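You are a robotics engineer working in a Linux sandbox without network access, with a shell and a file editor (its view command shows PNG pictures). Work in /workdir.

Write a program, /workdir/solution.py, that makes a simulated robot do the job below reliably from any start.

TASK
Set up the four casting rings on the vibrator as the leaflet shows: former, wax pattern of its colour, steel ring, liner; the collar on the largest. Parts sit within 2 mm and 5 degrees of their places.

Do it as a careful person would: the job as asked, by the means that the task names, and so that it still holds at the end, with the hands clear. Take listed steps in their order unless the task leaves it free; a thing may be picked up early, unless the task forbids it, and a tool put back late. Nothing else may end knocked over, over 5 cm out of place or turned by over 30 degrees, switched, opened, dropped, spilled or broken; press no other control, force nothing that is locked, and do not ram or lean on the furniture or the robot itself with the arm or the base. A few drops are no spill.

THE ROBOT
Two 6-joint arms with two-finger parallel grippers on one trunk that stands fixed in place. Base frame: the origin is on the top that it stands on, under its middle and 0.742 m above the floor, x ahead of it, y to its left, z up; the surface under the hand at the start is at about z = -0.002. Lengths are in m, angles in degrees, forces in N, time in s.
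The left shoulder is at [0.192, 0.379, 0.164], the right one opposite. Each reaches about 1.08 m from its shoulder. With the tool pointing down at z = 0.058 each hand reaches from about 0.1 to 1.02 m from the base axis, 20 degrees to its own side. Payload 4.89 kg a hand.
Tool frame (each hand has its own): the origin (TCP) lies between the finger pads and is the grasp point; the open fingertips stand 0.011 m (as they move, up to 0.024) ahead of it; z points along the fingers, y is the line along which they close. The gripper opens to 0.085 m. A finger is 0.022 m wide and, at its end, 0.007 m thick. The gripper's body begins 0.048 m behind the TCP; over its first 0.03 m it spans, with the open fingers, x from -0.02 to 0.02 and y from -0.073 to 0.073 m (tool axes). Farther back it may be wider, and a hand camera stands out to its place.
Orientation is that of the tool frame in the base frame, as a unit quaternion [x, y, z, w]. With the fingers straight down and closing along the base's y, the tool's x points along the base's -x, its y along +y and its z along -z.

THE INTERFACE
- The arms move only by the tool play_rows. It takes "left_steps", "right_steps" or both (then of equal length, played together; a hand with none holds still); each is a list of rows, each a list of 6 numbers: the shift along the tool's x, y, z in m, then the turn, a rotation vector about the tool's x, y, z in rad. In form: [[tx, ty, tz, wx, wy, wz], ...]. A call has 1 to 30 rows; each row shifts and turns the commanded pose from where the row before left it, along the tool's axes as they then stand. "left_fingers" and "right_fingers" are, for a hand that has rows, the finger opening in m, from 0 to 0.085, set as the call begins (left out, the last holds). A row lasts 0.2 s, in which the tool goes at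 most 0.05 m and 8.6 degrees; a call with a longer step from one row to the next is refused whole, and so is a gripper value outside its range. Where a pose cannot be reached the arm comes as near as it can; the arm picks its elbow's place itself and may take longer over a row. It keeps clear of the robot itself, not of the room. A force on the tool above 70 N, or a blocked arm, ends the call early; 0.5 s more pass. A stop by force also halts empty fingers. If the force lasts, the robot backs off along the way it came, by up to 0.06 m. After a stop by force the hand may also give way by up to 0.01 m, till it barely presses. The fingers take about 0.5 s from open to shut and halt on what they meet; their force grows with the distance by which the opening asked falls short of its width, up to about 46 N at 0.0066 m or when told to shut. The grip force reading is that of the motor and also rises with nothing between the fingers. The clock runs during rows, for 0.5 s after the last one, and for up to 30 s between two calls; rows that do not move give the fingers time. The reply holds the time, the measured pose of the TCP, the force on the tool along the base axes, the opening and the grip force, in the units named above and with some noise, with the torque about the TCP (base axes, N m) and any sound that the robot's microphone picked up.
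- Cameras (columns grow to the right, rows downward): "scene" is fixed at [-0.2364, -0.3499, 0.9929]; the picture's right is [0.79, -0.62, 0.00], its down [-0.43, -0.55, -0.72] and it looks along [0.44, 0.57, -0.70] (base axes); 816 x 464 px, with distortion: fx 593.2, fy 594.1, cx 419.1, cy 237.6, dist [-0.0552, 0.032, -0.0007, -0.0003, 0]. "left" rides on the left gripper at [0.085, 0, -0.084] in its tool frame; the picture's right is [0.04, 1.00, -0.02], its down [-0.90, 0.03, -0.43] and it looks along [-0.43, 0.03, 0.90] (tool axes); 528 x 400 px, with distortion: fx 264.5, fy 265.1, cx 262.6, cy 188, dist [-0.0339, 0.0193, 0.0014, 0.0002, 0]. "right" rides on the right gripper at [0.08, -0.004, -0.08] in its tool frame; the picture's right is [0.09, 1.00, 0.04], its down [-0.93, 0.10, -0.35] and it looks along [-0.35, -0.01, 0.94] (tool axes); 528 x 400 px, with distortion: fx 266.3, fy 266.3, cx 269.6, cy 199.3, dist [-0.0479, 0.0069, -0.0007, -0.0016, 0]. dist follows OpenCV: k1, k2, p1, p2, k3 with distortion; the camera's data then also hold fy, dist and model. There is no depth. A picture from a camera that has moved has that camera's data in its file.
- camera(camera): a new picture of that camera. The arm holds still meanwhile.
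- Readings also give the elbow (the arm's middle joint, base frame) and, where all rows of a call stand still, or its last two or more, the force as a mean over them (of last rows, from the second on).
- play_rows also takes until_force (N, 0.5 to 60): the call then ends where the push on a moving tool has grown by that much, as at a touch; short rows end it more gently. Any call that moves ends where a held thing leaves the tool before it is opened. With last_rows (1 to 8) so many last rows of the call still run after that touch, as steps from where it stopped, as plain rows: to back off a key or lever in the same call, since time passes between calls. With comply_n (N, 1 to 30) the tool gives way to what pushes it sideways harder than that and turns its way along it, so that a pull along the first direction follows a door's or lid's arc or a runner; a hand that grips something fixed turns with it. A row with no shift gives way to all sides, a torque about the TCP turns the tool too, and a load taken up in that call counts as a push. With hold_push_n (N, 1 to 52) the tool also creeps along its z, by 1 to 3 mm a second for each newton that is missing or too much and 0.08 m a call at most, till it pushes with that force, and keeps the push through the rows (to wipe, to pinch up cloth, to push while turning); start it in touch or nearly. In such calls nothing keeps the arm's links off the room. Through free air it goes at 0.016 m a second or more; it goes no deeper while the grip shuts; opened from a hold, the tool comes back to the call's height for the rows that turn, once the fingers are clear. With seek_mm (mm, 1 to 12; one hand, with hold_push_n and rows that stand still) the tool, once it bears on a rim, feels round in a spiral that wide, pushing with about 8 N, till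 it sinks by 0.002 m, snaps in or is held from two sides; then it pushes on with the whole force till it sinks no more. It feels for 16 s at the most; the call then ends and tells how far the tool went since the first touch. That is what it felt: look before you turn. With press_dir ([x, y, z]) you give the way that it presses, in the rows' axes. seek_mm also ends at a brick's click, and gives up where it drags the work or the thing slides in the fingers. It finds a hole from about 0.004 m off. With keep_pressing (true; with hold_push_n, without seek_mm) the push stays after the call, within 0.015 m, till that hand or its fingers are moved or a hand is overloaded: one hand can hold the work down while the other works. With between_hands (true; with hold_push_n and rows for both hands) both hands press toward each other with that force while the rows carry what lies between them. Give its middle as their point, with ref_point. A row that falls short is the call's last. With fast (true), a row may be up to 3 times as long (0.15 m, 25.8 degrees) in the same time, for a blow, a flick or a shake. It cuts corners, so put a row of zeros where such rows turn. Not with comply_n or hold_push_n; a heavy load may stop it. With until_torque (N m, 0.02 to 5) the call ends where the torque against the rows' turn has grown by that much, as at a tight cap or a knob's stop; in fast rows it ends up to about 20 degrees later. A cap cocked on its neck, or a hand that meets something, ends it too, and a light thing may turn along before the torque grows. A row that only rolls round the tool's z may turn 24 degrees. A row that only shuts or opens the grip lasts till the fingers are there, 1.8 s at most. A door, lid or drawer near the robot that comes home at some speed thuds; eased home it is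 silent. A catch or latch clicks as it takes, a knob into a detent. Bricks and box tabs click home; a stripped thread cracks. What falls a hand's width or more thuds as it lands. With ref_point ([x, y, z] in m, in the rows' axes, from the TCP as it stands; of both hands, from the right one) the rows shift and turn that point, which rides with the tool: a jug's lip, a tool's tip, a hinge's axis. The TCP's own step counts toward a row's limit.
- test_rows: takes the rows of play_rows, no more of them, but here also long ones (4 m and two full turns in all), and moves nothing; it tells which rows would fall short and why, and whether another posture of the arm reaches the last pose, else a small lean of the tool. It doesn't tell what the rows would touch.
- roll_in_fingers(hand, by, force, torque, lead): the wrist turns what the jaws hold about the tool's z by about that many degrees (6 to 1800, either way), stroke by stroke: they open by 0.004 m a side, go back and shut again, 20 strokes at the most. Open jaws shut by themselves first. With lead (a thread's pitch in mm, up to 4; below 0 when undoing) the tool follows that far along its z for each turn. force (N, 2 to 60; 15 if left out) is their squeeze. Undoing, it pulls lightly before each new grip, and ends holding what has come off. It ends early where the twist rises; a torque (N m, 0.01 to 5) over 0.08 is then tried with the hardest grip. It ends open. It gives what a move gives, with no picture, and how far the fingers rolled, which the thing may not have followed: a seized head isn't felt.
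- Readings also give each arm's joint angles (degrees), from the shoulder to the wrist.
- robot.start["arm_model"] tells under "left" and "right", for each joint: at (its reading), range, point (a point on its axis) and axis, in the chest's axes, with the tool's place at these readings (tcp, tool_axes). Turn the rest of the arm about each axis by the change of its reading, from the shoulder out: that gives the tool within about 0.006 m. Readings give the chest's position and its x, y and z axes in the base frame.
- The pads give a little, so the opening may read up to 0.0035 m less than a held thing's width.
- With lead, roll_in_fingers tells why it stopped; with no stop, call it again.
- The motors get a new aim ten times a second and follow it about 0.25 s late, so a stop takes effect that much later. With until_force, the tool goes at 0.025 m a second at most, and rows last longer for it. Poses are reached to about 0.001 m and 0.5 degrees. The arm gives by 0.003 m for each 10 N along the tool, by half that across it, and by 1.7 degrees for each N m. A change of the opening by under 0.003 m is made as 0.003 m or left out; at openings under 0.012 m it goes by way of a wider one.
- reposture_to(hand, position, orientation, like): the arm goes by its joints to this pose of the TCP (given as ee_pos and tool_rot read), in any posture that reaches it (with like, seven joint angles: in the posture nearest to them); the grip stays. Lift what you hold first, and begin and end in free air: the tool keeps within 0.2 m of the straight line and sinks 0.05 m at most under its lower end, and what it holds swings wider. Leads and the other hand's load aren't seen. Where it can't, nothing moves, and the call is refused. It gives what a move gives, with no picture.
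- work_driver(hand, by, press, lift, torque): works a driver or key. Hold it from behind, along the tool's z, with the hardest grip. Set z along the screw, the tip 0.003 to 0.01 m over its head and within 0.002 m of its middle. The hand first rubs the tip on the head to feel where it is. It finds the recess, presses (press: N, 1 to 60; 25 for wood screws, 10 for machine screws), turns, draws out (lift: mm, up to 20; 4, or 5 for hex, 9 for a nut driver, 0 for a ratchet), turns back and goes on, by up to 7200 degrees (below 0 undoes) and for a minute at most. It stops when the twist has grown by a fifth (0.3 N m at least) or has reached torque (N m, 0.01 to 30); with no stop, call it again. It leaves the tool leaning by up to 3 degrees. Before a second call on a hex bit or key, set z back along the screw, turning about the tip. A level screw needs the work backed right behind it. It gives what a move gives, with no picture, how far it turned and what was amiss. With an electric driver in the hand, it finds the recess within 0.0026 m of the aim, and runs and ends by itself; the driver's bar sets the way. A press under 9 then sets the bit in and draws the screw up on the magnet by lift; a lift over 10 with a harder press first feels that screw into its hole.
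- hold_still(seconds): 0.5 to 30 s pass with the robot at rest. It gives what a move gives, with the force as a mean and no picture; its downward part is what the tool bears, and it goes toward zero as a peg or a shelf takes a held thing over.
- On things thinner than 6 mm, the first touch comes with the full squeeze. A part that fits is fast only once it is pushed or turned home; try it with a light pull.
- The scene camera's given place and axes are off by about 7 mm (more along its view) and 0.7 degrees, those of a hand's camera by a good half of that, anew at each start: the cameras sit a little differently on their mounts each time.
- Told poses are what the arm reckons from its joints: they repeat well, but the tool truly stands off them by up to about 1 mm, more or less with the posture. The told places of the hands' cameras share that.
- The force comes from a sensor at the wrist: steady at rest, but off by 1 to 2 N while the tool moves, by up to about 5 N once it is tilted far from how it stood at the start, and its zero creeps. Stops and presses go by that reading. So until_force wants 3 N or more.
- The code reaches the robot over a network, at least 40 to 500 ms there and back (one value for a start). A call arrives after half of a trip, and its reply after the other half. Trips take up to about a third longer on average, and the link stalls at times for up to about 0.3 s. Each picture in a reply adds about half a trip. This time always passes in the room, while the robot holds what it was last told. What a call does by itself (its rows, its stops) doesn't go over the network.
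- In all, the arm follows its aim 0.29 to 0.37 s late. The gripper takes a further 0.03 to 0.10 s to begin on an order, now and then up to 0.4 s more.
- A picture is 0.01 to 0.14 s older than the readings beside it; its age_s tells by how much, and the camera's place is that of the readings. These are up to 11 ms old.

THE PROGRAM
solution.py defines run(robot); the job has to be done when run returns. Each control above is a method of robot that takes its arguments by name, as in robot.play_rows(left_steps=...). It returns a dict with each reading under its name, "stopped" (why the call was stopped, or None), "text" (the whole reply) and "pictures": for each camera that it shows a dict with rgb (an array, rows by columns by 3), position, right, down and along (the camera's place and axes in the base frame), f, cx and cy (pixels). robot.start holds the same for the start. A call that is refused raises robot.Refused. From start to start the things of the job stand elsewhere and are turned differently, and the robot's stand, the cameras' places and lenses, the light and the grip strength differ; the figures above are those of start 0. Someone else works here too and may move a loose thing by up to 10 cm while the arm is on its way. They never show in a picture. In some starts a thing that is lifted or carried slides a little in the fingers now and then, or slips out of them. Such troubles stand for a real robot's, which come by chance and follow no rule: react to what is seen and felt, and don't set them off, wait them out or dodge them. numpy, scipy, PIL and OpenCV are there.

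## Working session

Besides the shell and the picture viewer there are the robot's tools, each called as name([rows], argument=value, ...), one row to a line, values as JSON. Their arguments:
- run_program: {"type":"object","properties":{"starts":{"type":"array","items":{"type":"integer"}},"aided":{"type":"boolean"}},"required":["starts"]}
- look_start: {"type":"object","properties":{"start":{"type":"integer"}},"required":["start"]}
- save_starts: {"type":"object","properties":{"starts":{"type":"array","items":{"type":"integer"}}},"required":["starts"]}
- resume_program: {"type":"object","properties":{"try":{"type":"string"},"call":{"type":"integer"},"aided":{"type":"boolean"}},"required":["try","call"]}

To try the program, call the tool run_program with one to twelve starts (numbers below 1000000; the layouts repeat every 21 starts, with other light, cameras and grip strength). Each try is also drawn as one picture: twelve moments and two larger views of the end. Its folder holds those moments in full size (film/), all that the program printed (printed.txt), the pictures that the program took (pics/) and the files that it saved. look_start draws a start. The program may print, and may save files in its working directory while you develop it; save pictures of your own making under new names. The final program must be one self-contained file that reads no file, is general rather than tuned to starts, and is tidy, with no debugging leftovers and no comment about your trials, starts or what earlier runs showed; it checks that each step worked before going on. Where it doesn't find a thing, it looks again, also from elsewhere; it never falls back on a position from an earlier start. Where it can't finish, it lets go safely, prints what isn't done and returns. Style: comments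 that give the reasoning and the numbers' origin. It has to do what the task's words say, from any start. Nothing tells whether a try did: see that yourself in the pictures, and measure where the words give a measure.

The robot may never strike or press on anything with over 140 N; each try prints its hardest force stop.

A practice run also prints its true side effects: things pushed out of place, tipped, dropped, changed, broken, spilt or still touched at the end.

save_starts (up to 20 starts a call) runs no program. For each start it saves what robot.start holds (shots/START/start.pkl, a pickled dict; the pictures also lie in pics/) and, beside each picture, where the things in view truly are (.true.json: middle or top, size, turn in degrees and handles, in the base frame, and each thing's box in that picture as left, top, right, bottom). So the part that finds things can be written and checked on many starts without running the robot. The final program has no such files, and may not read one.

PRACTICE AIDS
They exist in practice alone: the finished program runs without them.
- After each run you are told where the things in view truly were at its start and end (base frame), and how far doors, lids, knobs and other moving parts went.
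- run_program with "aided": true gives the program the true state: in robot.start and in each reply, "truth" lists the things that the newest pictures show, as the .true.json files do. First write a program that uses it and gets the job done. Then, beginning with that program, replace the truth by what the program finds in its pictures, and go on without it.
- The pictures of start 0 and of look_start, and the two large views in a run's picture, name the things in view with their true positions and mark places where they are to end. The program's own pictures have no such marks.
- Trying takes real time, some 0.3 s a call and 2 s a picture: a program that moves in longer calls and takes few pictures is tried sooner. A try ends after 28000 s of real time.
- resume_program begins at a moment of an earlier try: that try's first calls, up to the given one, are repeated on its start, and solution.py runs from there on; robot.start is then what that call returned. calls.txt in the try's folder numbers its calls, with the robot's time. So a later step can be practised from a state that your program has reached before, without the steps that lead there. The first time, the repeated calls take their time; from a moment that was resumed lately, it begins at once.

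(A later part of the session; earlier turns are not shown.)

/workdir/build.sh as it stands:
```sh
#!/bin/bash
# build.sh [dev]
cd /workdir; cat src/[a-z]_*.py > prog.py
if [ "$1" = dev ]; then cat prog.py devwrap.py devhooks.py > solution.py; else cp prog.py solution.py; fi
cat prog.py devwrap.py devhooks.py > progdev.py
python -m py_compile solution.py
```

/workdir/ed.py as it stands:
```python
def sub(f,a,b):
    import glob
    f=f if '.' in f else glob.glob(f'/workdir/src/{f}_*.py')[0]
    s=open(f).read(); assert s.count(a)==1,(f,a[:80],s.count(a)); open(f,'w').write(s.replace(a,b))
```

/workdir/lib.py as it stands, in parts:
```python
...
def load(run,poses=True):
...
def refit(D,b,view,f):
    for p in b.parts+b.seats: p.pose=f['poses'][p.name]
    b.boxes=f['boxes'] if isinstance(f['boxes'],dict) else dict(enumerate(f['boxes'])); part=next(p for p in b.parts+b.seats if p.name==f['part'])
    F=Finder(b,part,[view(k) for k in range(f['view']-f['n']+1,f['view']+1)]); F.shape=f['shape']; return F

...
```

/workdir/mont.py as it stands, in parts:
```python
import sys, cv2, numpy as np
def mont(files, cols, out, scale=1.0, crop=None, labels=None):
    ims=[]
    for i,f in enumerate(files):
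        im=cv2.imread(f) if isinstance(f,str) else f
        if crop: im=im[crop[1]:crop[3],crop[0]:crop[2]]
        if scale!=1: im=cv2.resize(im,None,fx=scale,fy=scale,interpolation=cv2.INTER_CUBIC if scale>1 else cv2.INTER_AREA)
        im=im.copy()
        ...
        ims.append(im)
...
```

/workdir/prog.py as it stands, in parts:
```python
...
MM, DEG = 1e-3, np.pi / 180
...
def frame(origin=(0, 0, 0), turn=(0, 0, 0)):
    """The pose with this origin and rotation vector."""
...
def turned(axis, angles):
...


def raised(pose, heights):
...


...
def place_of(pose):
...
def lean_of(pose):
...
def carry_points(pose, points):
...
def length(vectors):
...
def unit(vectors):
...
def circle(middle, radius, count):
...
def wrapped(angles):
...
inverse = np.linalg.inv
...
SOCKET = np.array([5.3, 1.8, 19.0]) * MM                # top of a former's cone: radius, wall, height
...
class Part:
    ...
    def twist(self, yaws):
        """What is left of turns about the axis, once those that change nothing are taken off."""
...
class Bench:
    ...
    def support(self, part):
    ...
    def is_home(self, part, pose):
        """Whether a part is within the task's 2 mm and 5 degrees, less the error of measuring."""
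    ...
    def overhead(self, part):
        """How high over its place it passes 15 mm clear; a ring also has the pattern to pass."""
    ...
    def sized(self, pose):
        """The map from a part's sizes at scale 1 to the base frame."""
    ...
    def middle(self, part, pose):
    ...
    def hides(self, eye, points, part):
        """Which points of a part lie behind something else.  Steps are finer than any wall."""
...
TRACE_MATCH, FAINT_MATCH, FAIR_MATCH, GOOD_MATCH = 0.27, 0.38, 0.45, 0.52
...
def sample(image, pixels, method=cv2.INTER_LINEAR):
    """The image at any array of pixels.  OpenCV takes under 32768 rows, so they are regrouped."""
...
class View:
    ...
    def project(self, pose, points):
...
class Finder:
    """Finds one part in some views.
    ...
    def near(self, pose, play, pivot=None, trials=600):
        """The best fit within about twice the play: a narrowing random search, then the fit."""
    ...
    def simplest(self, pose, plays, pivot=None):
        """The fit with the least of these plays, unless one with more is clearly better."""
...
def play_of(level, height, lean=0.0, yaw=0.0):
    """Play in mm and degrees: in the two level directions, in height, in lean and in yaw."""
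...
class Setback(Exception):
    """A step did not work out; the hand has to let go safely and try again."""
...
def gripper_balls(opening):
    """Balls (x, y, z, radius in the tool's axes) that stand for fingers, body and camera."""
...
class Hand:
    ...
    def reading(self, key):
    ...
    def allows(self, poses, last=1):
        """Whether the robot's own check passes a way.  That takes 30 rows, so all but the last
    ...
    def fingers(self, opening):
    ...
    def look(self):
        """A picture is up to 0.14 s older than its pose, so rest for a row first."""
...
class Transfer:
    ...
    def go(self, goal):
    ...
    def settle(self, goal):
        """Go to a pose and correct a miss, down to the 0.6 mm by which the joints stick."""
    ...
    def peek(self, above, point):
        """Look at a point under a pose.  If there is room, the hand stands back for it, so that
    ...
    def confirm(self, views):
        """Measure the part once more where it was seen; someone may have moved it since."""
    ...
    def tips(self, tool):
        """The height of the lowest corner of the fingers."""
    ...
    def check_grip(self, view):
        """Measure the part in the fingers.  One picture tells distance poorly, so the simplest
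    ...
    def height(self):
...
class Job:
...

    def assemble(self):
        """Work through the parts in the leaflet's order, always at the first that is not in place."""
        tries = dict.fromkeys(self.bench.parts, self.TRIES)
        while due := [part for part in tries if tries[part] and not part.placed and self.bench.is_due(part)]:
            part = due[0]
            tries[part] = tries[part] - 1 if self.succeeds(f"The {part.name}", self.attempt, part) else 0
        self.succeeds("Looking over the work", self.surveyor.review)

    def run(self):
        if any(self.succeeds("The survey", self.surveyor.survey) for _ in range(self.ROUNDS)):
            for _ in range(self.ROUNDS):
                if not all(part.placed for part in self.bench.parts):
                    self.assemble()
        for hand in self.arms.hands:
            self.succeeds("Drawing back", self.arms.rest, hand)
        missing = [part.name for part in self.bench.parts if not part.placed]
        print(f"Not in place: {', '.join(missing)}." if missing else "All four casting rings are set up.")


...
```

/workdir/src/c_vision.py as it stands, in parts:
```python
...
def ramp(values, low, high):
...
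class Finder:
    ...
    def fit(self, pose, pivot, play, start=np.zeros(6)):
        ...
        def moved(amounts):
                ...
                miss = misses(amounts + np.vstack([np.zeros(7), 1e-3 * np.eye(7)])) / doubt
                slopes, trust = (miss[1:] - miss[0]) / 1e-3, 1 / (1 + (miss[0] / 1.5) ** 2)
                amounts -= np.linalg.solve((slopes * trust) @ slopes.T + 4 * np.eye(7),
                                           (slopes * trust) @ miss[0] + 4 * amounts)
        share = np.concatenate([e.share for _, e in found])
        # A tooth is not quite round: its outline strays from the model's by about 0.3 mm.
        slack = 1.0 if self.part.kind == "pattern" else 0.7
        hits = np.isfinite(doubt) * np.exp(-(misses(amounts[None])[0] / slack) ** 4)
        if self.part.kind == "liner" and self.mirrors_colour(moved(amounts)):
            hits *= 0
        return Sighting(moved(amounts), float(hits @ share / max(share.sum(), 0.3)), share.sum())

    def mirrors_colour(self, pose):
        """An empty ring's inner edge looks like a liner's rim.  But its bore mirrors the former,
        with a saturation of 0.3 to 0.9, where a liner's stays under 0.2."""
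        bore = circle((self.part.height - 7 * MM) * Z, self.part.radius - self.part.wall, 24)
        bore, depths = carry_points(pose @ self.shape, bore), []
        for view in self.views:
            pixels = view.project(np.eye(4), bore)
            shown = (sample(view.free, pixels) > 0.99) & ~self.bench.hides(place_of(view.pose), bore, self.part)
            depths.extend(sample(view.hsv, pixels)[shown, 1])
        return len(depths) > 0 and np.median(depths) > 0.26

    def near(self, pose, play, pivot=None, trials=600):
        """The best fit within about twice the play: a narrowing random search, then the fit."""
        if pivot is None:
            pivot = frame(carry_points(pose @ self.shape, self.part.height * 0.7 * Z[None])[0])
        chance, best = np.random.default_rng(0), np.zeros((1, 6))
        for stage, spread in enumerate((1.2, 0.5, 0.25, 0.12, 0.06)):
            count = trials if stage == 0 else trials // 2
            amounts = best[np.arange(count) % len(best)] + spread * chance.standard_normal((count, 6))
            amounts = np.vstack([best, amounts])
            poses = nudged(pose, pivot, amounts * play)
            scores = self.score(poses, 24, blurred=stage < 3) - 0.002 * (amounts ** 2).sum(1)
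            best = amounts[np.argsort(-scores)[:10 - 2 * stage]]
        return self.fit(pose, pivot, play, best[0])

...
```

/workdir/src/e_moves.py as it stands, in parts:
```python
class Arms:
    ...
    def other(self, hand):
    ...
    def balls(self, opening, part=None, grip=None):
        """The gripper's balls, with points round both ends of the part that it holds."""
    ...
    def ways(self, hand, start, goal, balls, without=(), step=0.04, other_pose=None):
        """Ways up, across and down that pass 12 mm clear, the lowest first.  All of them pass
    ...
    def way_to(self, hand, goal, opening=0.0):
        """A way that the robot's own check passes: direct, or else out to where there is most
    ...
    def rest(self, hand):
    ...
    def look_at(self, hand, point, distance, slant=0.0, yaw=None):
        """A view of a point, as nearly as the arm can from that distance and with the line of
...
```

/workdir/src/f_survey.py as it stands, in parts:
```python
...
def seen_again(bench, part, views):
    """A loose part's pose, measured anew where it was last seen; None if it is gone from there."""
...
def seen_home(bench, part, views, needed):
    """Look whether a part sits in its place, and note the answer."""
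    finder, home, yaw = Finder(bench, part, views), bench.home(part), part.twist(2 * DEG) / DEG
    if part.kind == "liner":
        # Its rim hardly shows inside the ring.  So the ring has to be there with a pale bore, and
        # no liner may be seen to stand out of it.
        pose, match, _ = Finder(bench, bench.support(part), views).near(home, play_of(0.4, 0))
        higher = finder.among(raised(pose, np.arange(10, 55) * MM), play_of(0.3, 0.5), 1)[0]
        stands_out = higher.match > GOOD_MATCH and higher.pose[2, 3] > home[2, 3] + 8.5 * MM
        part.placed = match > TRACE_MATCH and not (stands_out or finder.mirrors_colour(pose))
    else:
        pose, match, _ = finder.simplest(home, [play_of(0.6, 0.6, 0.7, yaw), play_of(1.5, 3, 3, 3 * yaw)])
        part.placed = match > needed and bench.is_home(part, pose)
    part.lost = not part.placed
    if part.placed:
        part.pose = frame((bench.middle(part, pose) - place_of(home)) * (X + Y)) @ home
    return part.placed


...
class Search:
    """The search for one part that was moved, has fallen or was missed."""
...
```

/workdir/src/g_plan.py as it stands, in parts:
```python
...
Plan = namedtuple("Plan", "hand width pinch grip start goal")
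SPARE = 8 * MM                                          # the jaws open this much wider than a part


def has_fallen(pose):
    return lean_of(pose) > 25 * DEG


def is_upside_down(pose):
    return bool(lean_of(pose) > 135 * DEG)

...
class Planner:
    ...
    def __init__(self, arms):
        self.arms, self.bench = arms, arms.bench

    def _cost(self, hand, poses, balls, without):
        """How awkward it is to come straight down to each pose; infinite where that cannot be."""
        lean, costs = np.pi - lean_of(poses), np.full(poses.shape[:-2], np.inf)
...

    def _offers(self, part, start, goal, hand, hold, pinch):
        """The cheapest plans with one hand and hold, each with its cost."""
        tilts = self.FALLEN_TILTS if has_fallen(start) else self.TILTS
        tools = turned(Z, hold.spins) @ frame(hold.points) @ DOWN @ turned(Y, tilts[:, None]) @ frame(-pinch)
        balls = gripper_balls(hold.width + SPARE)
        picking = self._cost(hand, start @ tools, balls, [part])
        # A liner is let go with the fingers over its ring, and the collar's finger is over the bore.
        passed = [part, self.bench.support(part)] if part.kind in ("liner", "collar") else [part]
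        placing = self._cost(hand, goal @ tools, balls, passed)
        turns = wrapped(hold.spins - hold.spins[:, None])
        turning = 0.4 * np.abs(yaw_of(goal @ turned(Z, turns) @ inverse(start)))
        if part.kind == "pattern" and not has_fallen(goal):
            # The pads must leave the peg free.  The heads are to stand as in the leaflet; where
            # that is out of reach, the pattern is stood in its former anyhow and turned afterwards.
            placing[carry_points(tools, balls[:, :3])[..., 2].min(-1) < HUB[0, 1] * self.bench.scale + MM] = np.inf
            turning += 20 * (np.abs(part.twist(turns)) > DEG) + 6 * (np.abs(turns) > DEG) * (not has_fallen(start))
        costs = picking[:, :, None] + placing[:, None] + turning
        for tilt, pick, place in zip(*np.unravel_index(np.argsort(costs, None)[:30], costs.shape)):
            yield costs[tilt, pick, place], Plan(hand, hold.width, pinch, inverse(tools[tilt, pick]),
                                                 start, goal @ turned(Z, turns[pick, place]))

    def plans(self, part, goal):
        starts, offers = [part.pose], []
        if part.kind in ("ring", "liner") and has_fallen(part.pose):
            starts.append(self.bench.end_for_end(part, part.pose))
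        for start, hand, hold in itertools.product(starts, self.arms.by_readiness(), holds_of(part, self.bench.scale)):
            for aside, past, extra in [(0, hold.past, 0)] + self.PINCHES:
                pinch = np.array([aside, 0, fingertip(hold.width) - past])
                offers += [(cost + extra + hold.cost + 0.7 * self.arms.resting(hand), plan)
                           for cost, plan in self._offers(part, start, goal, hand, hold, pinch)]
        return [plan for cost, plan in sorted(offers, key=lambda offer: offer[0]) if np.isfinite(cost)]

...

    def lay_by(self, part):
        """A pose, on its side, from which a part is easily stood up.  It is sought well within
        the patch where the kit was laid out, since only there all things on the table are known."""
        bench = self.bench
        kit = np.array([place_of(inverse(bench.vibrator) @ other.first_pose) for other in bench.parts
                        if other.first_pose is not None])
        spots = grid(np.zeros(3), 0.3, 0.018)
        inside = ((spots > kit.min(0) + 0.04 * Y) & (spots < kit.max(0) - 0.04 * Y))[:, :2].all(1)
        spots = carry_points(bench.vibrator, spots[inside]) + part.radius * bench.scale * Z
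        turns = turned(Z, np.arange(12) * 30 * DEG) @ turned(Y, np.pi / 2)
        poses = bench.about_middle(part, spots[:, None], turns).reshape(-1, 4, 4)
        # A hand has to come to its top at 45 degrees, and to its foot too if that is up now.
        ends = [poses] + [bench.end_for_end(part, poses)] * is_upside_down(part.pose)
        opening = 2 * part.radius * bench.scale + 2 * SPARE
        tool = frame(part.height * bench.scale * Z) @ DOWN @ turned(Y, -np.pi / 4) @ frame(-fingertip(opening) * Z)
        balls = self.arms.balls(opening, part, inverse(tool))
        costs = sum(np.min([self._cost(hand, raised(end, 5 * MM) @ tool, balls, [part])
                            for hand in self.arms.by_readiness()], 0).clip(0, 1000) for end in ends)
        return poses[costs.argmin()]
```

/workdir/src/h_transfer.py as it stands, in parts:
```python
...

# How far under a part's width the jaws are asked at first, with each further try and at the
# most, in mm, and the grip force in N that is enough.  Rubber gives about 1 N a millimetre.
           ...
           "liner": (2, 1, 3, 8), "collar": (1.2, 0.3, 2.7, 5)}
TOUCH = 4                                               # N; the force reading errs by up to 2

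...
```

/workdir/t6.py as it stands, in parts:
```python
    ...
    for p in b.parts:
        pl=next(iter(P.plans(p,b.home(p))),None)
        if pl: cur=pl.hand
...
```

```bash
cd /workdir && export OMP_NUM_THREADS=1 && cp -r src src_019 && python3 - <<'E'
from ed import sub
# 1 joint pick pose
sub('h','''        view = self.peek(raised(part.pose @ inverse(grip), 0.05), self.bench.middle(part, part.pose))
        part.pose = self.origin = self.confirm([view])
        goal = part.pose @ inverse(grip)
        # A last look, with the fingertips just over the part.
        top = carry_points(goal, self.arms.balls(0, part, grip)[len(gripper_balls(0)):, :3])[:, 2].max()
        self.go(raised(goal, top + 8 * MM - self.tips(goal)))
        if length(place_of(self.confirm([hand.look()])) - place_of(part.pose)) > 2.5 * MM:
            raise Setback("it has been moved")
        self.settle(goal)
''','''        first = self.peek(raised(part.pose @ inverse(grip), 0.05), self.bench.middle(part, part.pose))
        self.confirm([first])
        # A last look, with the fingertips just over the part.  That one is from the side, and
        # the two together place the part better than either.
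        goal = part.pose @ inverse(grip)
        top = carry_points(goal, self.arms.balls(0, part, grip)[len(gripper_balls(0)):, :3])[:, 2].max()
        self.go(raised(goal, top + 8 * MM - self.tips(goal)))
        last = hand.look()
        if self.confirm([last]) > 2.5 * MM:
            raise Setback("it has been moved")
        self.confirm([first, last])
        self.settle(part.pose @ inverse(grip))
''')
sub('h','''        """Measure the part once more where it was seen; someone may have moved it since."""
        pose = seen_again(self.bench, self.part, views)
        if pose is None:
            raise Setback("it is not where it was seen")
        return pose
''','''        """Measure the part anew, since someone may have moved it.  Returns by how much it is off."""
        before, pose = self.part.pose, seen_again(self.bench, self.part, views)
        if pose is None:
            raise Setback("it is not where it was seen")
        self.part.pose = self.origin = pose
        return length(place_of(pose) - place_of(before))
''')
sub('h','''        plays = np.repeat([MM, DEG], 3) * [[0.1, 0.4, 0.1, 0.7, 0.3, 0.7], [0.1, 0.4, 4, 1, 5, 1],
''','''        swings = 1 if part.kind == "pattern" else 5     # wax is too light to swing of itself
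        plays = np.repeat([MM, DEG], 3) * [[0.3, 0.4, 0.1, 0.7, 0.3, 0.7], [0.1, 0.4, 4, 1, swings, 1],
''')
sub('c','''        for play, trials in zip(plays, (150, 1000, 3000)):
            sighting = self.near(pose, play, pivot, trials)
            if best is None or sighting.match > best.match + 0.15:
''','''        for play, trials, margin in zip(plays, (150, 1000, 3000), (0, 0.15, 0.25)):
            sighting = self.near(pose, play, pivot, trials)
            if best is None or sighting.match > best.match + margin:
''')
sub('h','''        if self.height() < mouth / 2:
            # A lightly held part that met the rim may have given way in the fingers instead.
            self.check_grip(self.hand.look())
        return self.height() < mouth / 2
''','''        if self.height() > 2 * MM:                      # beside its socket, a peg gets down to 2.5
            return False
        # A lightly held part that met the rim may have given way in the fingers instead.
        self.check_grip(self.hand.look())
        return self.height() < 0.65 * mouth
''')
sub('h','''        """Two views give the part's height and lean as well as its place."""
        views = [self.hand.look(), self.peek(raised(self.hand.aim, 0.005), place_of(self.home()))]
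        if not seen_home(self.bench, self.part, views, FAINT_MATCH):
''','''        """Two views give the part's height and lean as well as its place."""
        views = [self.hand.look(), self.peek(raised(self.hand.aim, 0.005), place_of(self.home()))]
        if self.part.kind == "pattern":                 # at this slant its heads show beyond the former
            views.append(self.arms.look_at(self.hand, self.bench.middle(self.part, self.home()), 0.16, 48 * DEG))
        if not seen_home(self.bench, self.part, [view for view in views if view], FAINT_MATCH):
''')
sub('f','''        part.placed = match > needed and bench.is_home(part, pose)
''','''        if part.kind == "pattern":
            # From above, a bare socket passes for a hub; so the flattest view has to agree by itself.
            flattest = sorted(views, key=lambda view: unit(place_of(view.pose) - place_of(home))[2])[:1]
            match = min(match, Finder(bench, part, flattest).near(pose, play_of(0.3, 0.3), trials=100).match)
        part.placed = match > needed and bench.is_home(part, pose)
''')
sub('f','''                if seen_home(bench, part, views, FAINT_MATCH):
                    break
''','''                # What is under a part shows only if that is gone altogether, not if it is askew.
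                if (seen_home(bench, part, views, FAINT_MATCH)
                        or Search(self, part).run() and bench.is_near_home(part, part.pose)):
                    break
''')
sub('f','''                near_home = length(place_of(best.pose) - place_of(home)) < 8 * MM
                if not (near_home and seen_home(bench, part, best_views, best.match - 0.12)):
''','''                if not (bench.is_near_home(part, best.pose) and seen_home(bench, part, best_views, best.match - 0.12)):
''')
sub('b','''    def mouth(self, part):
''','''    def is_near_home(self, part, pose):
        return length(place_of(pose) - place_of(self.home(part))) < 8 * MM

    def mouth(self, part):
''')
E
bash build.sh dev; cat > t43.py <<'E'
from lib import *
# pattern check on empty (former inspect / review) and filled views
for run in sys.argv[1:]:
    D,b,arms,view=load(run); done=set(); out=[]
    for f in D['fits']:
        k=f['part'].split()[-1]
        if f['pivot'] is None and f['n']>=2 and k in('former','pattern') and (f['view'],f['part']) not in done and abs(f['play'][2]-.6e-3)<1e-6 and f['match']>.4:
            done.add((f['view'],f['part'])); F=refit(D,b,view,f); p=next(q for q in b.parts if q.kind=='pattern' and q.size==F.part.size)
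            if p.size<2: continue
            if k=='former': F.part.pose=frame((b.middle(F.part,f['got'])-place_of(f['pose']))*(X+Y))@f['pose']
            home=b.home(p); yaw=p.twist(2*DEG)/DEG
            pose,m,_=Finder(b,p,F.views).simplest(home,[play_of(0.6,0.6,0.7,yaw),play_of(1.5,3,3,3*yaw)])
            v=min(F.views,key=lambda v:unit(place_of(v.pose)-place_of(home))[2])
            m2=Finder(b,p,[v]).near(pose,play_of(.3,.3),trials=100).match
            print('E' if k=='former' else 'F',p.colour[0],f['n'],run[-2:],f"{m:.2f}/{m2:.2f}@{np.degrees(np.arccos(unit(place_of(v.pose)-place_of(home))[2])):.0f}{'' if b.is_home(p,pose) else 'x'}")
E
(python3 t43.py 019_start2{1,2,3,4,5,6} > tmp/a.txt & python3 t43.py 019_start{27,29,31,32,34,37} > tmp/b.txt; wait); cat tmp/a.txt tmp/b.txt | sort -s -k1,3 | awk '{k=$1$2$3; if(k!=p) printf "\n%s: ",k; p=k; printf "%s ",$5}'
```

```text
Eg2: 0.31/0.22@31 0.20/0.13@30 0.34/0.38@31 0.31/0.35@33 0.34/0.30@32 0.32/0.27@31 0.29/0.24@32 0.21/0.14@31x 0.25/0.29@31 0.28/0.24@24 0.39/0.30@33 0.19/0.09@25 
Eg3: 0.28/0.25@31 0.22/0.28@31 0.26/0.21@31 0.32/0.19@31 0.31/0.26@31 0.25/0.23@31 
Ey2: 0.57/0.50@25 0.53/0.48@24 0.44/0.41@37 0.50/0.46@24 0.40/0.36@38 0.48/0.41@29 0.45/0.36@32 0.52/0.50@25 0.42/0.41@29 0.52/0.50@24 0.61/0.57@32x 0.53/0.51@19 
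Ey3: 0.54/0.60@30 0.47/0.36@29 0.49/0.50@29 0.52/0.48@29 0.55/0.55@29 0.46/0.44@30 0.50/0.42@29 
Fg2: 0.61/0.62@27 0.58/0.53@26 0.65/0.63@32 0.63/0.63@35 0.74/0.73@28 0.84/0.89@16 0.64/0.60@34 0.64/0.67@33 0.67/0.68@28 0.77/0.78@21 0.72/0.73@29 0.59/0.57@38 
Fg3: 0.67/0.62@31 
Fy2: 0.71/0.69@28 0.72/0.78@28 0.73/0.75@28 0.56/0.49@23 0.77/0.76@30 0.81/0.89@28 0.64/0.71@29 0.63/0.68@28 0.70/0.79@29 0.78/0.80@28 0.76/0.77@30 0.71/0.72@28 
```

```bash
cd /workdir && export OMP_NUM_THREADS=1 && cat > t44.py <<'E'
from lib import *
for run in sys.argv[1:]:
    D,b,arms,view=load(run); done=set(); out=[]
    for f in D['fits']:
        k=f['part'].split()[-1]
        if f['pivot'] is None and f['n']>=2 and k in('former','pattern') and (f['view'],f['part']) not in done and abs(f['play'][2]-.6e-3)<1e-6 and f['match']>.4:
            done.add((f['view'],f['part'])); F=refit(D,b,view,f); p=next(q for q in b.parts if q.kind=='pattern' and q.size==F.part.size)
            if k=='former': F.part.pose=frame((b.middle(F.part,f['got'])-place_of(f['pose']))*(X+Y))@f['pose']
            pts=np.array([circle(SOCKET[2]*Z,r,12) for r in (SOCKET[0]-SOCKET[1]/2,SOCKET[0]/3)]); r=[]
            for v in F.views:
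                top,hole=sample(v.hsv,v.project(b.sized(b.support(p).pose),pts))[...,2]; r.append(top/hole)
            r=np.array(r)
            print('E' if k=='former' else 'F',p.colour[0],f['n'],run[-2:],f"{np.percentile(r,20):.2f}")
E
(python3 t44.py 019_start2{1,2,3,4,5,6} > tmp/a.txt & python3 t44.py 019_start{27,29,31,32,34,37} > tmp/b.txt; wait); cat tmp/a.txt tmp/b.txt | sort -s -k1,3 | awk '{k=$1$2$3; if(k!=p) printf "\n%s: ",k; p=k; printf "%s ",$5}'
```

```text
Eb2: 3.71 2.16 2.12 3.28 1.89 2.94 3.27 2.03 3.20 2.70 1.92 2.21 
Eg2: 2.03 1.86 3.16 2.36 2.12 1.90 2.13 2.14 2.18 2.26 2.82 2.53 
Eg3: 2.25 2.29 2.23 2.14 2.22 2.24 
Er2: 2.34 2.84 2.61 2.67 2.08 2.74 2.35 2.33 1.96 2.28 1.65 2.40 
Ey2: 2.47 2.49 2.93 2.29 3.54 2.65 2.48 1.79 2.46 1.82 2.19 2.66 
Ey3: 2.21 2.04 1.93 2.02 2.16 2.08 1.97 
Fb2: 0.88 0.86 0.86 0.85 0.88 0.94 0.87 0.73 0.86 0.88 0.87 0.80 
Fg2: 0.92 0.94 0.80 0.83 0.92 0.82 0.94 0.92 0.96 0.84 0.94 0.84 
Fg3: 0.92 
Fr2: 0.97 0.91 0.89 0.87 0.98 1.00 0.89 0.91 0.86 0.98 0.85 0.82 
Fr3: 0.83 0.79 0.76 0.73 
Fy2: 0.98 0.95 0.93 1.75 0.85 0.87 0.94 0.95 0.89 0.90 0.89 0.91 
```

```bash
cd /workdir && export OMP_NUM_THREADS=1 && python3 - <<'E'
from ed import sub
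sub('h','''        if self.part.kind == "pattern":                 # at this slant its heads show beyond the former
            views.append(self.arms.look_at(self.hand, self.bench.middle(self.part, self.home()), 0.16, 48 * DEG))
        if not seen_home(self.bench, self.part, [view for view in views if view], FAINT_MATCH):
''','''        if not seen_home(self.bench, self.part, views, FAINT_MATCH):
''')
sub('f','''        if part.kind == "pattern":
            # From above, a bare socket passes for a hub; so the flattest view has to agree by itself.
            flattest = sorted(views, key=lambda view: unit(place_of(view.pose) - place_of(home))[2])[:1]
            match = min(match, Finder(bench, part, flattest).near(pose, play_of(0.3, 0.3), trials=100).match)
''','')
sub('f','finder.mirrors_colour(pose)','finder.is_bare(pose)')
s=open('src/c_vision.py').read()
a=s.index('    def mirrors_colour'); b=s.index('    def near(')
s=s[:a]+'''    def _colours(self, points):
        """Hue, saturation and value of some points in all views; not a number where one is hidden."""
        colours = []
        for view in self.views:
            pixels = view.project(np.eye(4), points)
            shown = (sample(view.free, pixels) > 0.99) & ~self.bench.hides(place_of(view.pose), points, self.part)
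            colours.append(np.where(shown[:, None], sample(view.hsv, pixels), np.nan))
        return np.reshape(colours, (-1, 3)).T

    def is_bare(self, pose):
        """Whether what looks like the part at this pose is only the place that it goes into."""
        bench, part = self.bench, self.part
        if part.kind == "liner":
            # An empty ring's inner edge looks like a liner's rim.  But its bore mirrors the former,
            # with a saturation of 0.3 to 0.9, where a liner's stays under 0.2.
            bore = circle((part.height - 7 * MM) * Z, part.radius - part.wall, 24)
            depths = self._colours(carry_points(pose @ self.shape, bore))[1]
            return (depths > 0.26).sum() > 0.5 * np.isfinite(depths).sum()
        if part.kind == "pattern" and bench.support(part).placed and bench.is_near_home(part, pose):
            # An empty socket looks like a hub.  But its top is about twice as bright as its hole.
            former = bench.sized(bench.support(part).pose)
            top, hole = (self._colours(carry_points(former, circle(SOCKET[2] * Z, radius, 12)))[2]
                         for radius in (SOCKET[0] - SOCKET[1] / 2, SOCKET[0] / 3))
            return (top > 1.3 * hole).sum() > 0.75 * np.isfinite(top + hole).sum()
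        return False

'''+s[b:]
s=s.replace('''        if self.part.kind == "liner" and self.mirrors_colour(moved(amounts)):
''','''        if self.is_bare(moved(amounts)):
''')
open('src/c_vision.py','w').write(s)

# planner
sub('g','''        balls = gripper_balls(hold.width + SPARE)
''','''        # The fingers reach farthest ahead, and come over the rim of a seat, only when they squeeze.
        shut = gripper_balls(hold.width - SQUEEZE[part.kind].first * MM)
        balls = np.vstack([gripper_balls(hold.width + SPARE), shut[shut[:, 3] < MM]])
''')
sub('g','''        for tilt, pick, place in zip(*np.unravel_index(np.argsort(costs, None)[:30], costs.shape)):
            yield costs[tilt, pick, place], Plan(hand, hold.width, pinch, inverse(tools[tilt, pick]),
                                                 start, goal @ turned(Z, turns[pick, place]))
''','''        # Either end may yet prove out of reach, so the best plan for each pose at each end is offered.
        for other_end in (1, 2):
            best = np.where(costs == costs.min(other_end, keepdims=True), costs, np.inf)
            for tilt, pick, place in zip(*np.unravel_index(np.argsort(best, None)[:20], best.shape)):
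                yield best[tilt, pick, place], Plan(hand, hold.width, pinch, inverse(tools[tilt, pick]),
                                                    start, goal @ turned(Z, turns[pick, place]))
''')
s=open('src/g_plan.py').read()
a=s.index('        return [plan for cost, plan in sorted('); b=s.index('    def lay_by(')
s=s[:a]+'''        return [offer for offer in offers if np.isfinite(offer[0])]

    def _faulty_end(self, part, plan):
        """The end (0 or 1) to which there is no free way that the robot's own check passes, or None."""
        hand, (pick, place) = plan.hand, ends_of(plan)
        carry = next(self.arms.ways(hand, raised(pick, 0.015), raised(place, self.bench.overhead(part)),
                                    self.arms.balls(plan.width, part, plan.grip), [part]), None)
        if carry is None:
            return 1
        self.arms.rest(self.arms.other(hand))
        if abs(hand.asked - plan.width - SPARE) > MM:                   # the check goes by the opening
            hand.fingers(plan.width + SPARE)
        reach = self.arms.way_to(hand, raised(pick, 0.03))
        if reach is None:
            return 0
        # The check overlooks misses under 3 mm, so it also gets poses that far to each side.
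        reach = np.concatenate([reach, frame(circle(0, 3.5 * MM, 5)) @ pick])
        if not hand.allows(reach, 6):
            return 0
        return None if hand.allows(np.concatenate([reach, carry, place[None]])) else 1

    def choose(self, part, goal):
        """The cheapest plan that can be carried out, or None.  A plan that is refused, or was
        tried before, makes those dearer that hold the same hand within about 25 degrees of it."""
        offers = self.offers(part, goal)
        if not offers:
            return None
        costs, plans = np.array([cost for cost, _ in offers]), [plan for _, plan in offers]
        turns = np.array([ends_of(plan)[:, :3, :3] for plan in plans])

        def likeness(plan):
            cosines = ((turns * ends_of(plan)[:, :3, :3]).sum((2, 3)) - 1) / 2
            return ramp(cosines.T, np.cos(25 * DEG), 1) * [other.hand is plan.hand for other in plans]

        for plan in self.tried[part]:
            costs += 2 * likeness(plan).sum(0)
        for _ in range(min(60, len(plans))):
            best = costs.argmin()
            end = self._faulty_end(part, plans[best])
            if end is None:
                self.tried[part].append(plans[best])
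                return plans[best]
            costs += 2 * likeness(plans[best])[end]
            costs[best] = np.inf
        return None

'''+s[b:]
s=s.replace('''    def plans(self, part, goal):
''','''    def offers(self, part, goal):
''').replace('def _offers(','def _offers_with(').replace('self._offers(','self._offers_with(')
s=s.replace('''        self.arms, self.bench = arms, arms.bench

    def _cost''','''        self.arms, self.bench = arms, arms.bench
        self.tried = {part: [] for part in self.bench.parts}

    def _cost''')
s=s.replace('''def has_fallen(pose):''','''def ends_of(plan):
    """The tool's poses for picking and for placing."""
    return np.array([plan.start, plan.goal]) @ inverse(plan.grip)


def has_fallen(pose):''')
s=s.replace('''SPARE = 8 * MM                                          # the jaws open this much wider than a part
''','''SPARE = 8 * MM                                          # the jaws open this much wider than a part

# How far under a part's width the jaws are asked at first, with each further try and at the
# most, in mm, and the grip force in N that is enough.  Rubber gives about 1 N a millimetre.
# Wax would be crushed by the 20 N that the jaws give from 1 mm under, so they creep up on it.
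Squeeze = namedtuple("Squeeze", "first more most enough")
SQUEEZE = {"former": Squeeze(6, 3, 9, 2.5), "pattern": Squeeze(0.2, 0.13, 0.86, 1.8),
           "ring": Squeeze(2.5, 1, 3.5, 10), "liner": Squeeze(2, 1, 3, 8), "collar": Squeeze(1.2, 0.3, 2.7, 5)}
''')
open('src/g_plan.py','w').write(s)
s=open('src/h_transfer.py').read()
a=s.index("# How far under a part's"); b=s.index('TOUCH = 4')
open('src/h_transfer.py','w').write(s[:a]+s[b:])

sub('i','''    def assemble(self):
        """Work through the parts in the leaflet's order, always at the first that is not in place."""
        tries = dict.fromkeys(self.bench.parts, self.TRIES)
''','''    def assemble(self, parts):
        """Work through the parts in the leaflet's order, always at the first that is not in place."""
        tries = dict.fromkeys(parts, self.TRIES)
''')
sub('i','''            for _ in range(self.ROUNDS):
                if not all(part.placed for part in self.bench.parts):
                    self.assemble()
''','''            # The collar hides its set and is easily knocked askew, so the rest is finished first.
            for parts in [self.bench.parts[:-1]] * self.ROUNDS + [self.bench.parts] * 2:
                if not all(part.placed for part in parts):
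                    self.assemble(parts)
''')
E
sed -i 's/pl=next(iter(P.plans(p,b.home(p))),None)/pl=min(P.offers(p,b.home(p)),key=lambda o:o[0],default=(0,None))[1]/' t6.py; grep -n "plans(" t23.py; bash build.sh dev; (python3 t6.py 1 2 3 4 5 6 8 > tmp/a.txt & python3 t6.py 10 11 12 13 14 15 16 > tmp/b.txt; wait); cat tmp/a.txt tmp/b.txt
```

```text
14:            p.pose=pose; pl=P.plans(p,home); tag=''
15:            if not pl: pl=P.plans(p,P.lay_by(p)); tag='aside:'
1 83 l8p-8 l8p-8 l24p-8 l8p-8 l0w9y0 l0w20y0 l0w20y0 l0w22y0 l0 r8 r0 l0 r0 r8 r0 l0 l0
2 76 l16p8 l8p8 r16p8 l8p-8 l0w9y0 l8w19y0 l0w19y0 l0w21y0 l0 l0 r0 l0 r0 l0 l0 l0 l0
3 73 l16p8 l8p8 l24p8 l8p-8 l0w9y0 l8w19y0 l0w19y0 l0w21y0 l0 r8 r0 l0 r0 r0 r0 l0 l0
4 75 r16p8 l8p8 l24p-8 l8p8 l0w8y0 l0w18y0 l0w17y0 l0w20y0 l0 r8 r0 l0 l0 l0 l0 l0 l0
5 81 r8p8 r8p8 r24p8 r8p8 l0w9y0 l8w19y0 l0w19y0 l8w21y0 l0 r0 r0 r0 r0 r0 r0 r0 l0
6 78 l16p8 l8p-8 r16p8 l8p-8 l0w8y0 l8w18y0 l0w18y0 l0w21y0 l0 r16 r0 l0 l0 l0 l0 l0 l0
8 76 l16p-8 l8p-8 l24p8 l8p-8 l0w12y0 l8w20y0 l0w20y0 l0w22y0 l0 r0 r0 l0 l0 l0 l0 l0 l0
10 78 r8p8 l8p8 l24p8 l8p-8 l0w8y0 l0w17y0 l0w17y0 l0w19y0 l0 r0 r0 l0 l0 l0 l0 l0 l0
11 77 l16p8 l8p-8 l24p-8 l8p-8 l0w9y0 l8w19y0 l0w19y0F l0w21y0F l0F l24F l0F l0F l8F l8F l0F l0F l0F
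12 74 l16p-8 l8p8 l24p8 l8p-8 l0w8y0 l8w18y0 l0w18y0 l0w20y0 l0 r16 r0 l0 r0 r0 r0 r8 l0
13 77 l8p-8 l8p-8 l16p8 l8p-8 l0w8y0 l0w17y0 l0w17y0 l0w19y0 l0 l0 r0 l0 r0 l0 l0 l8 l0
14 80 l8p-8 l8p-8 l16p-8 l8p-8 l0w8y0 l0w18y0 l0w18y0 l0w20y0 l0 r0 r0 l0 r0 r0 r0 l0 l0
15 77 r16p8 l8p8 l34p-8 l8p-8 l0w9y0 l8w19y0 l0w19y0 l0w21y0 l0 r0 r0 l0 r0 r0 r0 r8 l0
16 75 l24p-8 l16p8 l34p-8 l8p-8 l0w8y0 l16w19y0F l0w19y0F l8w21y0F l0F l16F l8F l0F l8F l16F l0F l0F l0F
```

```bash
cd /workdir && export OMP_NUM_THREADS=1 && python3 - <<'E'
from ed import sub
sub('g','''        # The fingers reach farthest ahead, and come over the rim of a seat, only when they squeeze.
        shut = gripper_balls(hold.width - SQUEEZE[part.kind].first * MM)
        balls = np.vstack([gripper_balls(hold.width + SPARE), shut[shut[:, 3] < MM]])
''','''        balls = gripper_balls(hold.width + SPARE)
''')
sub('g','''        turns = wrapped(hold.spins - hold.spins[:, None])
''','''        # The fingers reach farthest ahead, and come over the rim of a seat, only as they squeeze.
        squeezing = gripper_balls(hold.width - SQUEEZE[part.kind].first * MM)
        placing[self.arms.gap(goal @ tools, squeezing, passed) < 0.8 * MM] = np.inf
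        turns = wrapped(hold.spins - hold.spins[:, None])
''')
E
bash build.sh dev; cat > t45.py <<'E'
from lib import *
for run in sys.argv[1:]:
    D,b,arms,view=load(run); done=set(); fs=D['fits']
    for i,f in enumerate(fs):
        if 'former' in f['part'] and f['pivot'] is None and f['n']==2 and fs[i-1]['pivot'] is not None and f['part'] not in done:
            done.add(f['part']); g=[x for x in fs if x['view']==fs[i-1]['view']][0]; G=refit(D,b,view,g); v=G.views[0]; h=v.hand
            ci=D['shots'][g['view']][0]; st=[bool(o.get('stopped')) for n,k,o in D['calls'][ci-3:ci-1]]
            gap=arms.gap(v.tool,gripper_balls(h.opening),[G.part]); tilt=180-lean_of(v.tool)/DEG
            if tilt>5 or any(st): print(run[-2:],f['part'][:8],f"s {b.scale:.2f} tilt {tilt:.0f} gap {gap*1e3:.1f} height {(g['pose'][2,3]-b.home(G.part)[2,3])*1e3:.1f} Fz {h.reading('force')[2]}",st)
E
python3 t45.py 019_start{21,22,23,24,25,26,27,29,32,34,37}
```

```text
21 mini yel s 1.06 tilt 8 gap -0.4 height -0.6 Fz 0.2 [False, False]
21 small gr s 1.06 tilt 0 gap 0.6 height -0.3 Fz 0.2 [False, True]
21 medium b s 1.06 tilt 8 gap 0.2 height 0.3 Fz 2.4 [False, False]
22 mini yel s 1.07 tilt 8 gap 0.1 height 0.4 Fz 3.9 [False, False]
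22 large re s 1.07 tilt 0 gap -0.1 height -0.5 Fz 0.8 [False, True]
23 mini yel s 1.02 tilt 8 gap -0.0 height -0.4 Fz -0.3 [False, False]
23 medium b s 1.02 tilt 31 gap 0.1 height 0.1 Fz 2.6 [False, True]
24 mini yel s 1.01 tilt 8 gap 1.5 height 0.0 Fz 0.4 [False, False]
24 medium b s 1.01 tilt 8 gap 1.2 height 0.7 Fz 3.5 [True, False]
25 mini yel s 0.94 tilt 8 gap 0.2 height -0.5 Fz 0.8 [False, False]
25 medium b s 0.94 tilt 16 gap 0.2 height 2.1 Fz 0.4 [True, True]
25 large re s 0.94 tilt 5 gap 3.5 height 1.0 Fz 4.8 [True, False]
26 small gr s 1.02 tilt 0 gap 0.4 height -0.3 Fz 0.7 [False, True]
26 medium b s 1.02 tilt 23 gap 0.7 height -0.4 Fz -0.3 [False, False]
27 mini yel s 0.99 tilt 0 gap 0.4 height -0.1 Fz 0.1 [False, True]
27 medium b s 0.99 tilt 8 gap -0.3 height 1.1 Fz 0.5 [True, True]
29 mini yel s 1.05 tilt 8 gap -0.5 height -0.2 Fz 0.3 [False, True]
29 medium b s 1.05 tilt 24 gap -0.2 height 0.4 Fz 2.6 [True, False]
32 mini yel s 1.02 tilt 8 gap 0.0 height 0.5 Fz 3.6 [False, False]
32 small gr s 1.02 tilt 8 gap 0.1 height 0.7 Fz 3.0 [False, False]
32 medium b s 1.02 tilt 24 gap 0.3 height 0.6 Fz 3.0 [False, False]
34 mini yel s 0.92 tilt 0 gap 1.0 height -0.6 Fz 1.1 [False, True]
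34 small gr s 0.92 tilt 0 gap 0.1 height -0.5 Fz 1.6 [False, True]
34 medium b s 0.92 tilt 16 gap -0.5 height 1.5 Fz 1.8 [True, True]
34 large re s 0.92 tilt 0 gap 3.6 height 0.3 Fz 3.4 [True, False]
37 mini yel s 1.00 tilt 15 gap 0.6 height 1.4 Fz 0.2 [True, True]
37 small gr s 1.00 tilt 7 gap 0.4 height 1.9 Fz -0.1 [True, True]
37 medium b s 1.00 tilt 34 gap 0.4 height -0.1 Fz -2.6 [False, False]
37 large re s 1.00 tilt 0 gap 0.8 height 0.1 Fz -0.2 [False, True]
```

```bash
cd /workdir && export OMP_NUM_THREADS=1 && python3 - <<'E'
from ed import sub
sub('g','''        # The fingers reach farthest ahead, and come over the rim of a seat, only as they squeeze.
''','''        # As they squeeze, the fingers come over the rim of a seat.  They may land on it, but not
        # before the part is half way in.
''')
sub('g','passed) < 0.8 * MM] = np.inf','passed) < -2 * MM] = np.inf')
sub('g','{"former": 4.4 * scale,','{"former": 4.1 * scale,')
sub('h','''        if self.height() > 2 * MM:                      # beside its socket, a peg gets down to 2.5
            return False
''','''        # A peg that misses its socket slides down beside it, to within 2.5 mm of its place.
        if self.height() > (2 * MM if self.part.kind == "pattern" else 0.6 * mouth):
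            return False
''')
E
bash build.sh dev; (python3 t6.py 1 2 3 4 5 6 8 > tmp/a.txt & python3 t6.py 10 11 12 13 14 15 16 > tmp/b.txt; wait); cat tmp/a.txt tmp/b.txt
```

```text
1 79 l0 l0 l24p-7 l0 l0w12y0 l0w20y0 l0w20y0 l0w22y0 l0 r8 r0 l0 r0 r8 r0 l0 l0
2 80 l8 l0 r16p4 l0 l0w11y0 l8w19y0 l0w19y0 l0w21y0 l0 l0 r0 l0 r0 l0 l0 l0 l0
3 76 r8 l0 r8 l0 l0w11y0 l8w19y0 l0w19y0 l0w21y0 l0 r8 r0 l0 r0 r0 r0 l0 l0
4 80 r8 l0 l8 l0 l0w10y0 l0w18y0 l0w17y0 l0w20y0 l0 r8 r0 l0 l0 l0 l0 l0 l0
5 73 r0 l0 r8 r0 l0w11y0 l16w19y0 l0w19y0 l8w21y0 l0 r0 r0 r0 r0 r0 r0 r0 l0
6 78 l0 l0 r8 l0 l0w11y0 l8w18y0 l0w18y0 l0w21y0 l0 r16 r0 l0 l0 l0 l0 l0 l0
8 71 l8 l0 l24p7 l0 l0w12y0 l8w20y0 l0w20y0 l0w22y0 l0 r0 r0 l0 l0 l0 l0 l0 l0
10 74 r0 l0 l24p4 l0 l0w10y0 l0w17y0 l0w17y0 l0w19y0 l0 r0 r0 l0 l0 l0 l0 l0 l0
11 78 l8 l8 l24p4 l0 l0w11y0 l8w19y0 l0w19y0F l0w21y0F l0F l24F l0F l0F l8F l8F l0F l0F l0F
12 76 l8 l0 r8 l0 l0w10y0 l8w18y0 l0w18y0 l0w20y0 l0 r16 r0 l0 r0 r0 r0 r8 l0
13 76 l0 l0 l8 l0 l0w10y0 l0w17y0 l0w17y0 l0w19y0 l0 l0 r0 l0 r0 l0 l0 l8 l0
14 75 l0 l0 l8 l0 l0w11y0 l0w18y0 l0w18y0 l0w20y0 l0 r0 r0 l0 r0 r0 r0 l0 l0
15 74 r16 l0 l34p-7 l0 l0w11y0 l8w19y0 l0w19y0 l0w21y0 l0 r0 r0 l0 r0 r0 r0 r8 l0
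16 70 l16 l8 l34p-7 l0 l0w11y0 l16w19y0F l0w19y0F l8w21y0F l0F l16F l8F l0F l8F l16F l0F l0F l0F
```

```bash
cd /workdir && export OMP_NUM_THREADS=1 && python3 - <<'E'
from ed import sub
sub('g','''            for tilt, pick, place in zip(*np.unravel_index(np.argsort(best, None)[:20], best.shape)):
''','''            count = min(20, np.isfinite(best).sum())
            for tilt, pick, place in zip(*np.unravel_index(np.argsort(best, None)[:count], best.shape)):
''')
sub('g','''        return [offer for offer in offers if np.isfinite(offer[0])]
''','''        return offers
''')
E
bash build.sh dev; python3 t6.py 5; python3 -m pyflakes solution.py 2>/dev/null | head; grep -n "test_rows" src/devwrap.py devwrap.py 2>/dev/null | cut -c1-200
```

```text
5 89 r0 l0 r8 r0 l0w11y0 l16w19y0 l0w19y0 l8w21y0 l0 r0 r0 r0 r0 r0 r0 r0 l0
devwrap.py:18:            if n == 'test_rows' and 'fall short' in o['text']: print('  test_rows:', o['text'][:200].replace('\n', ' '))
```

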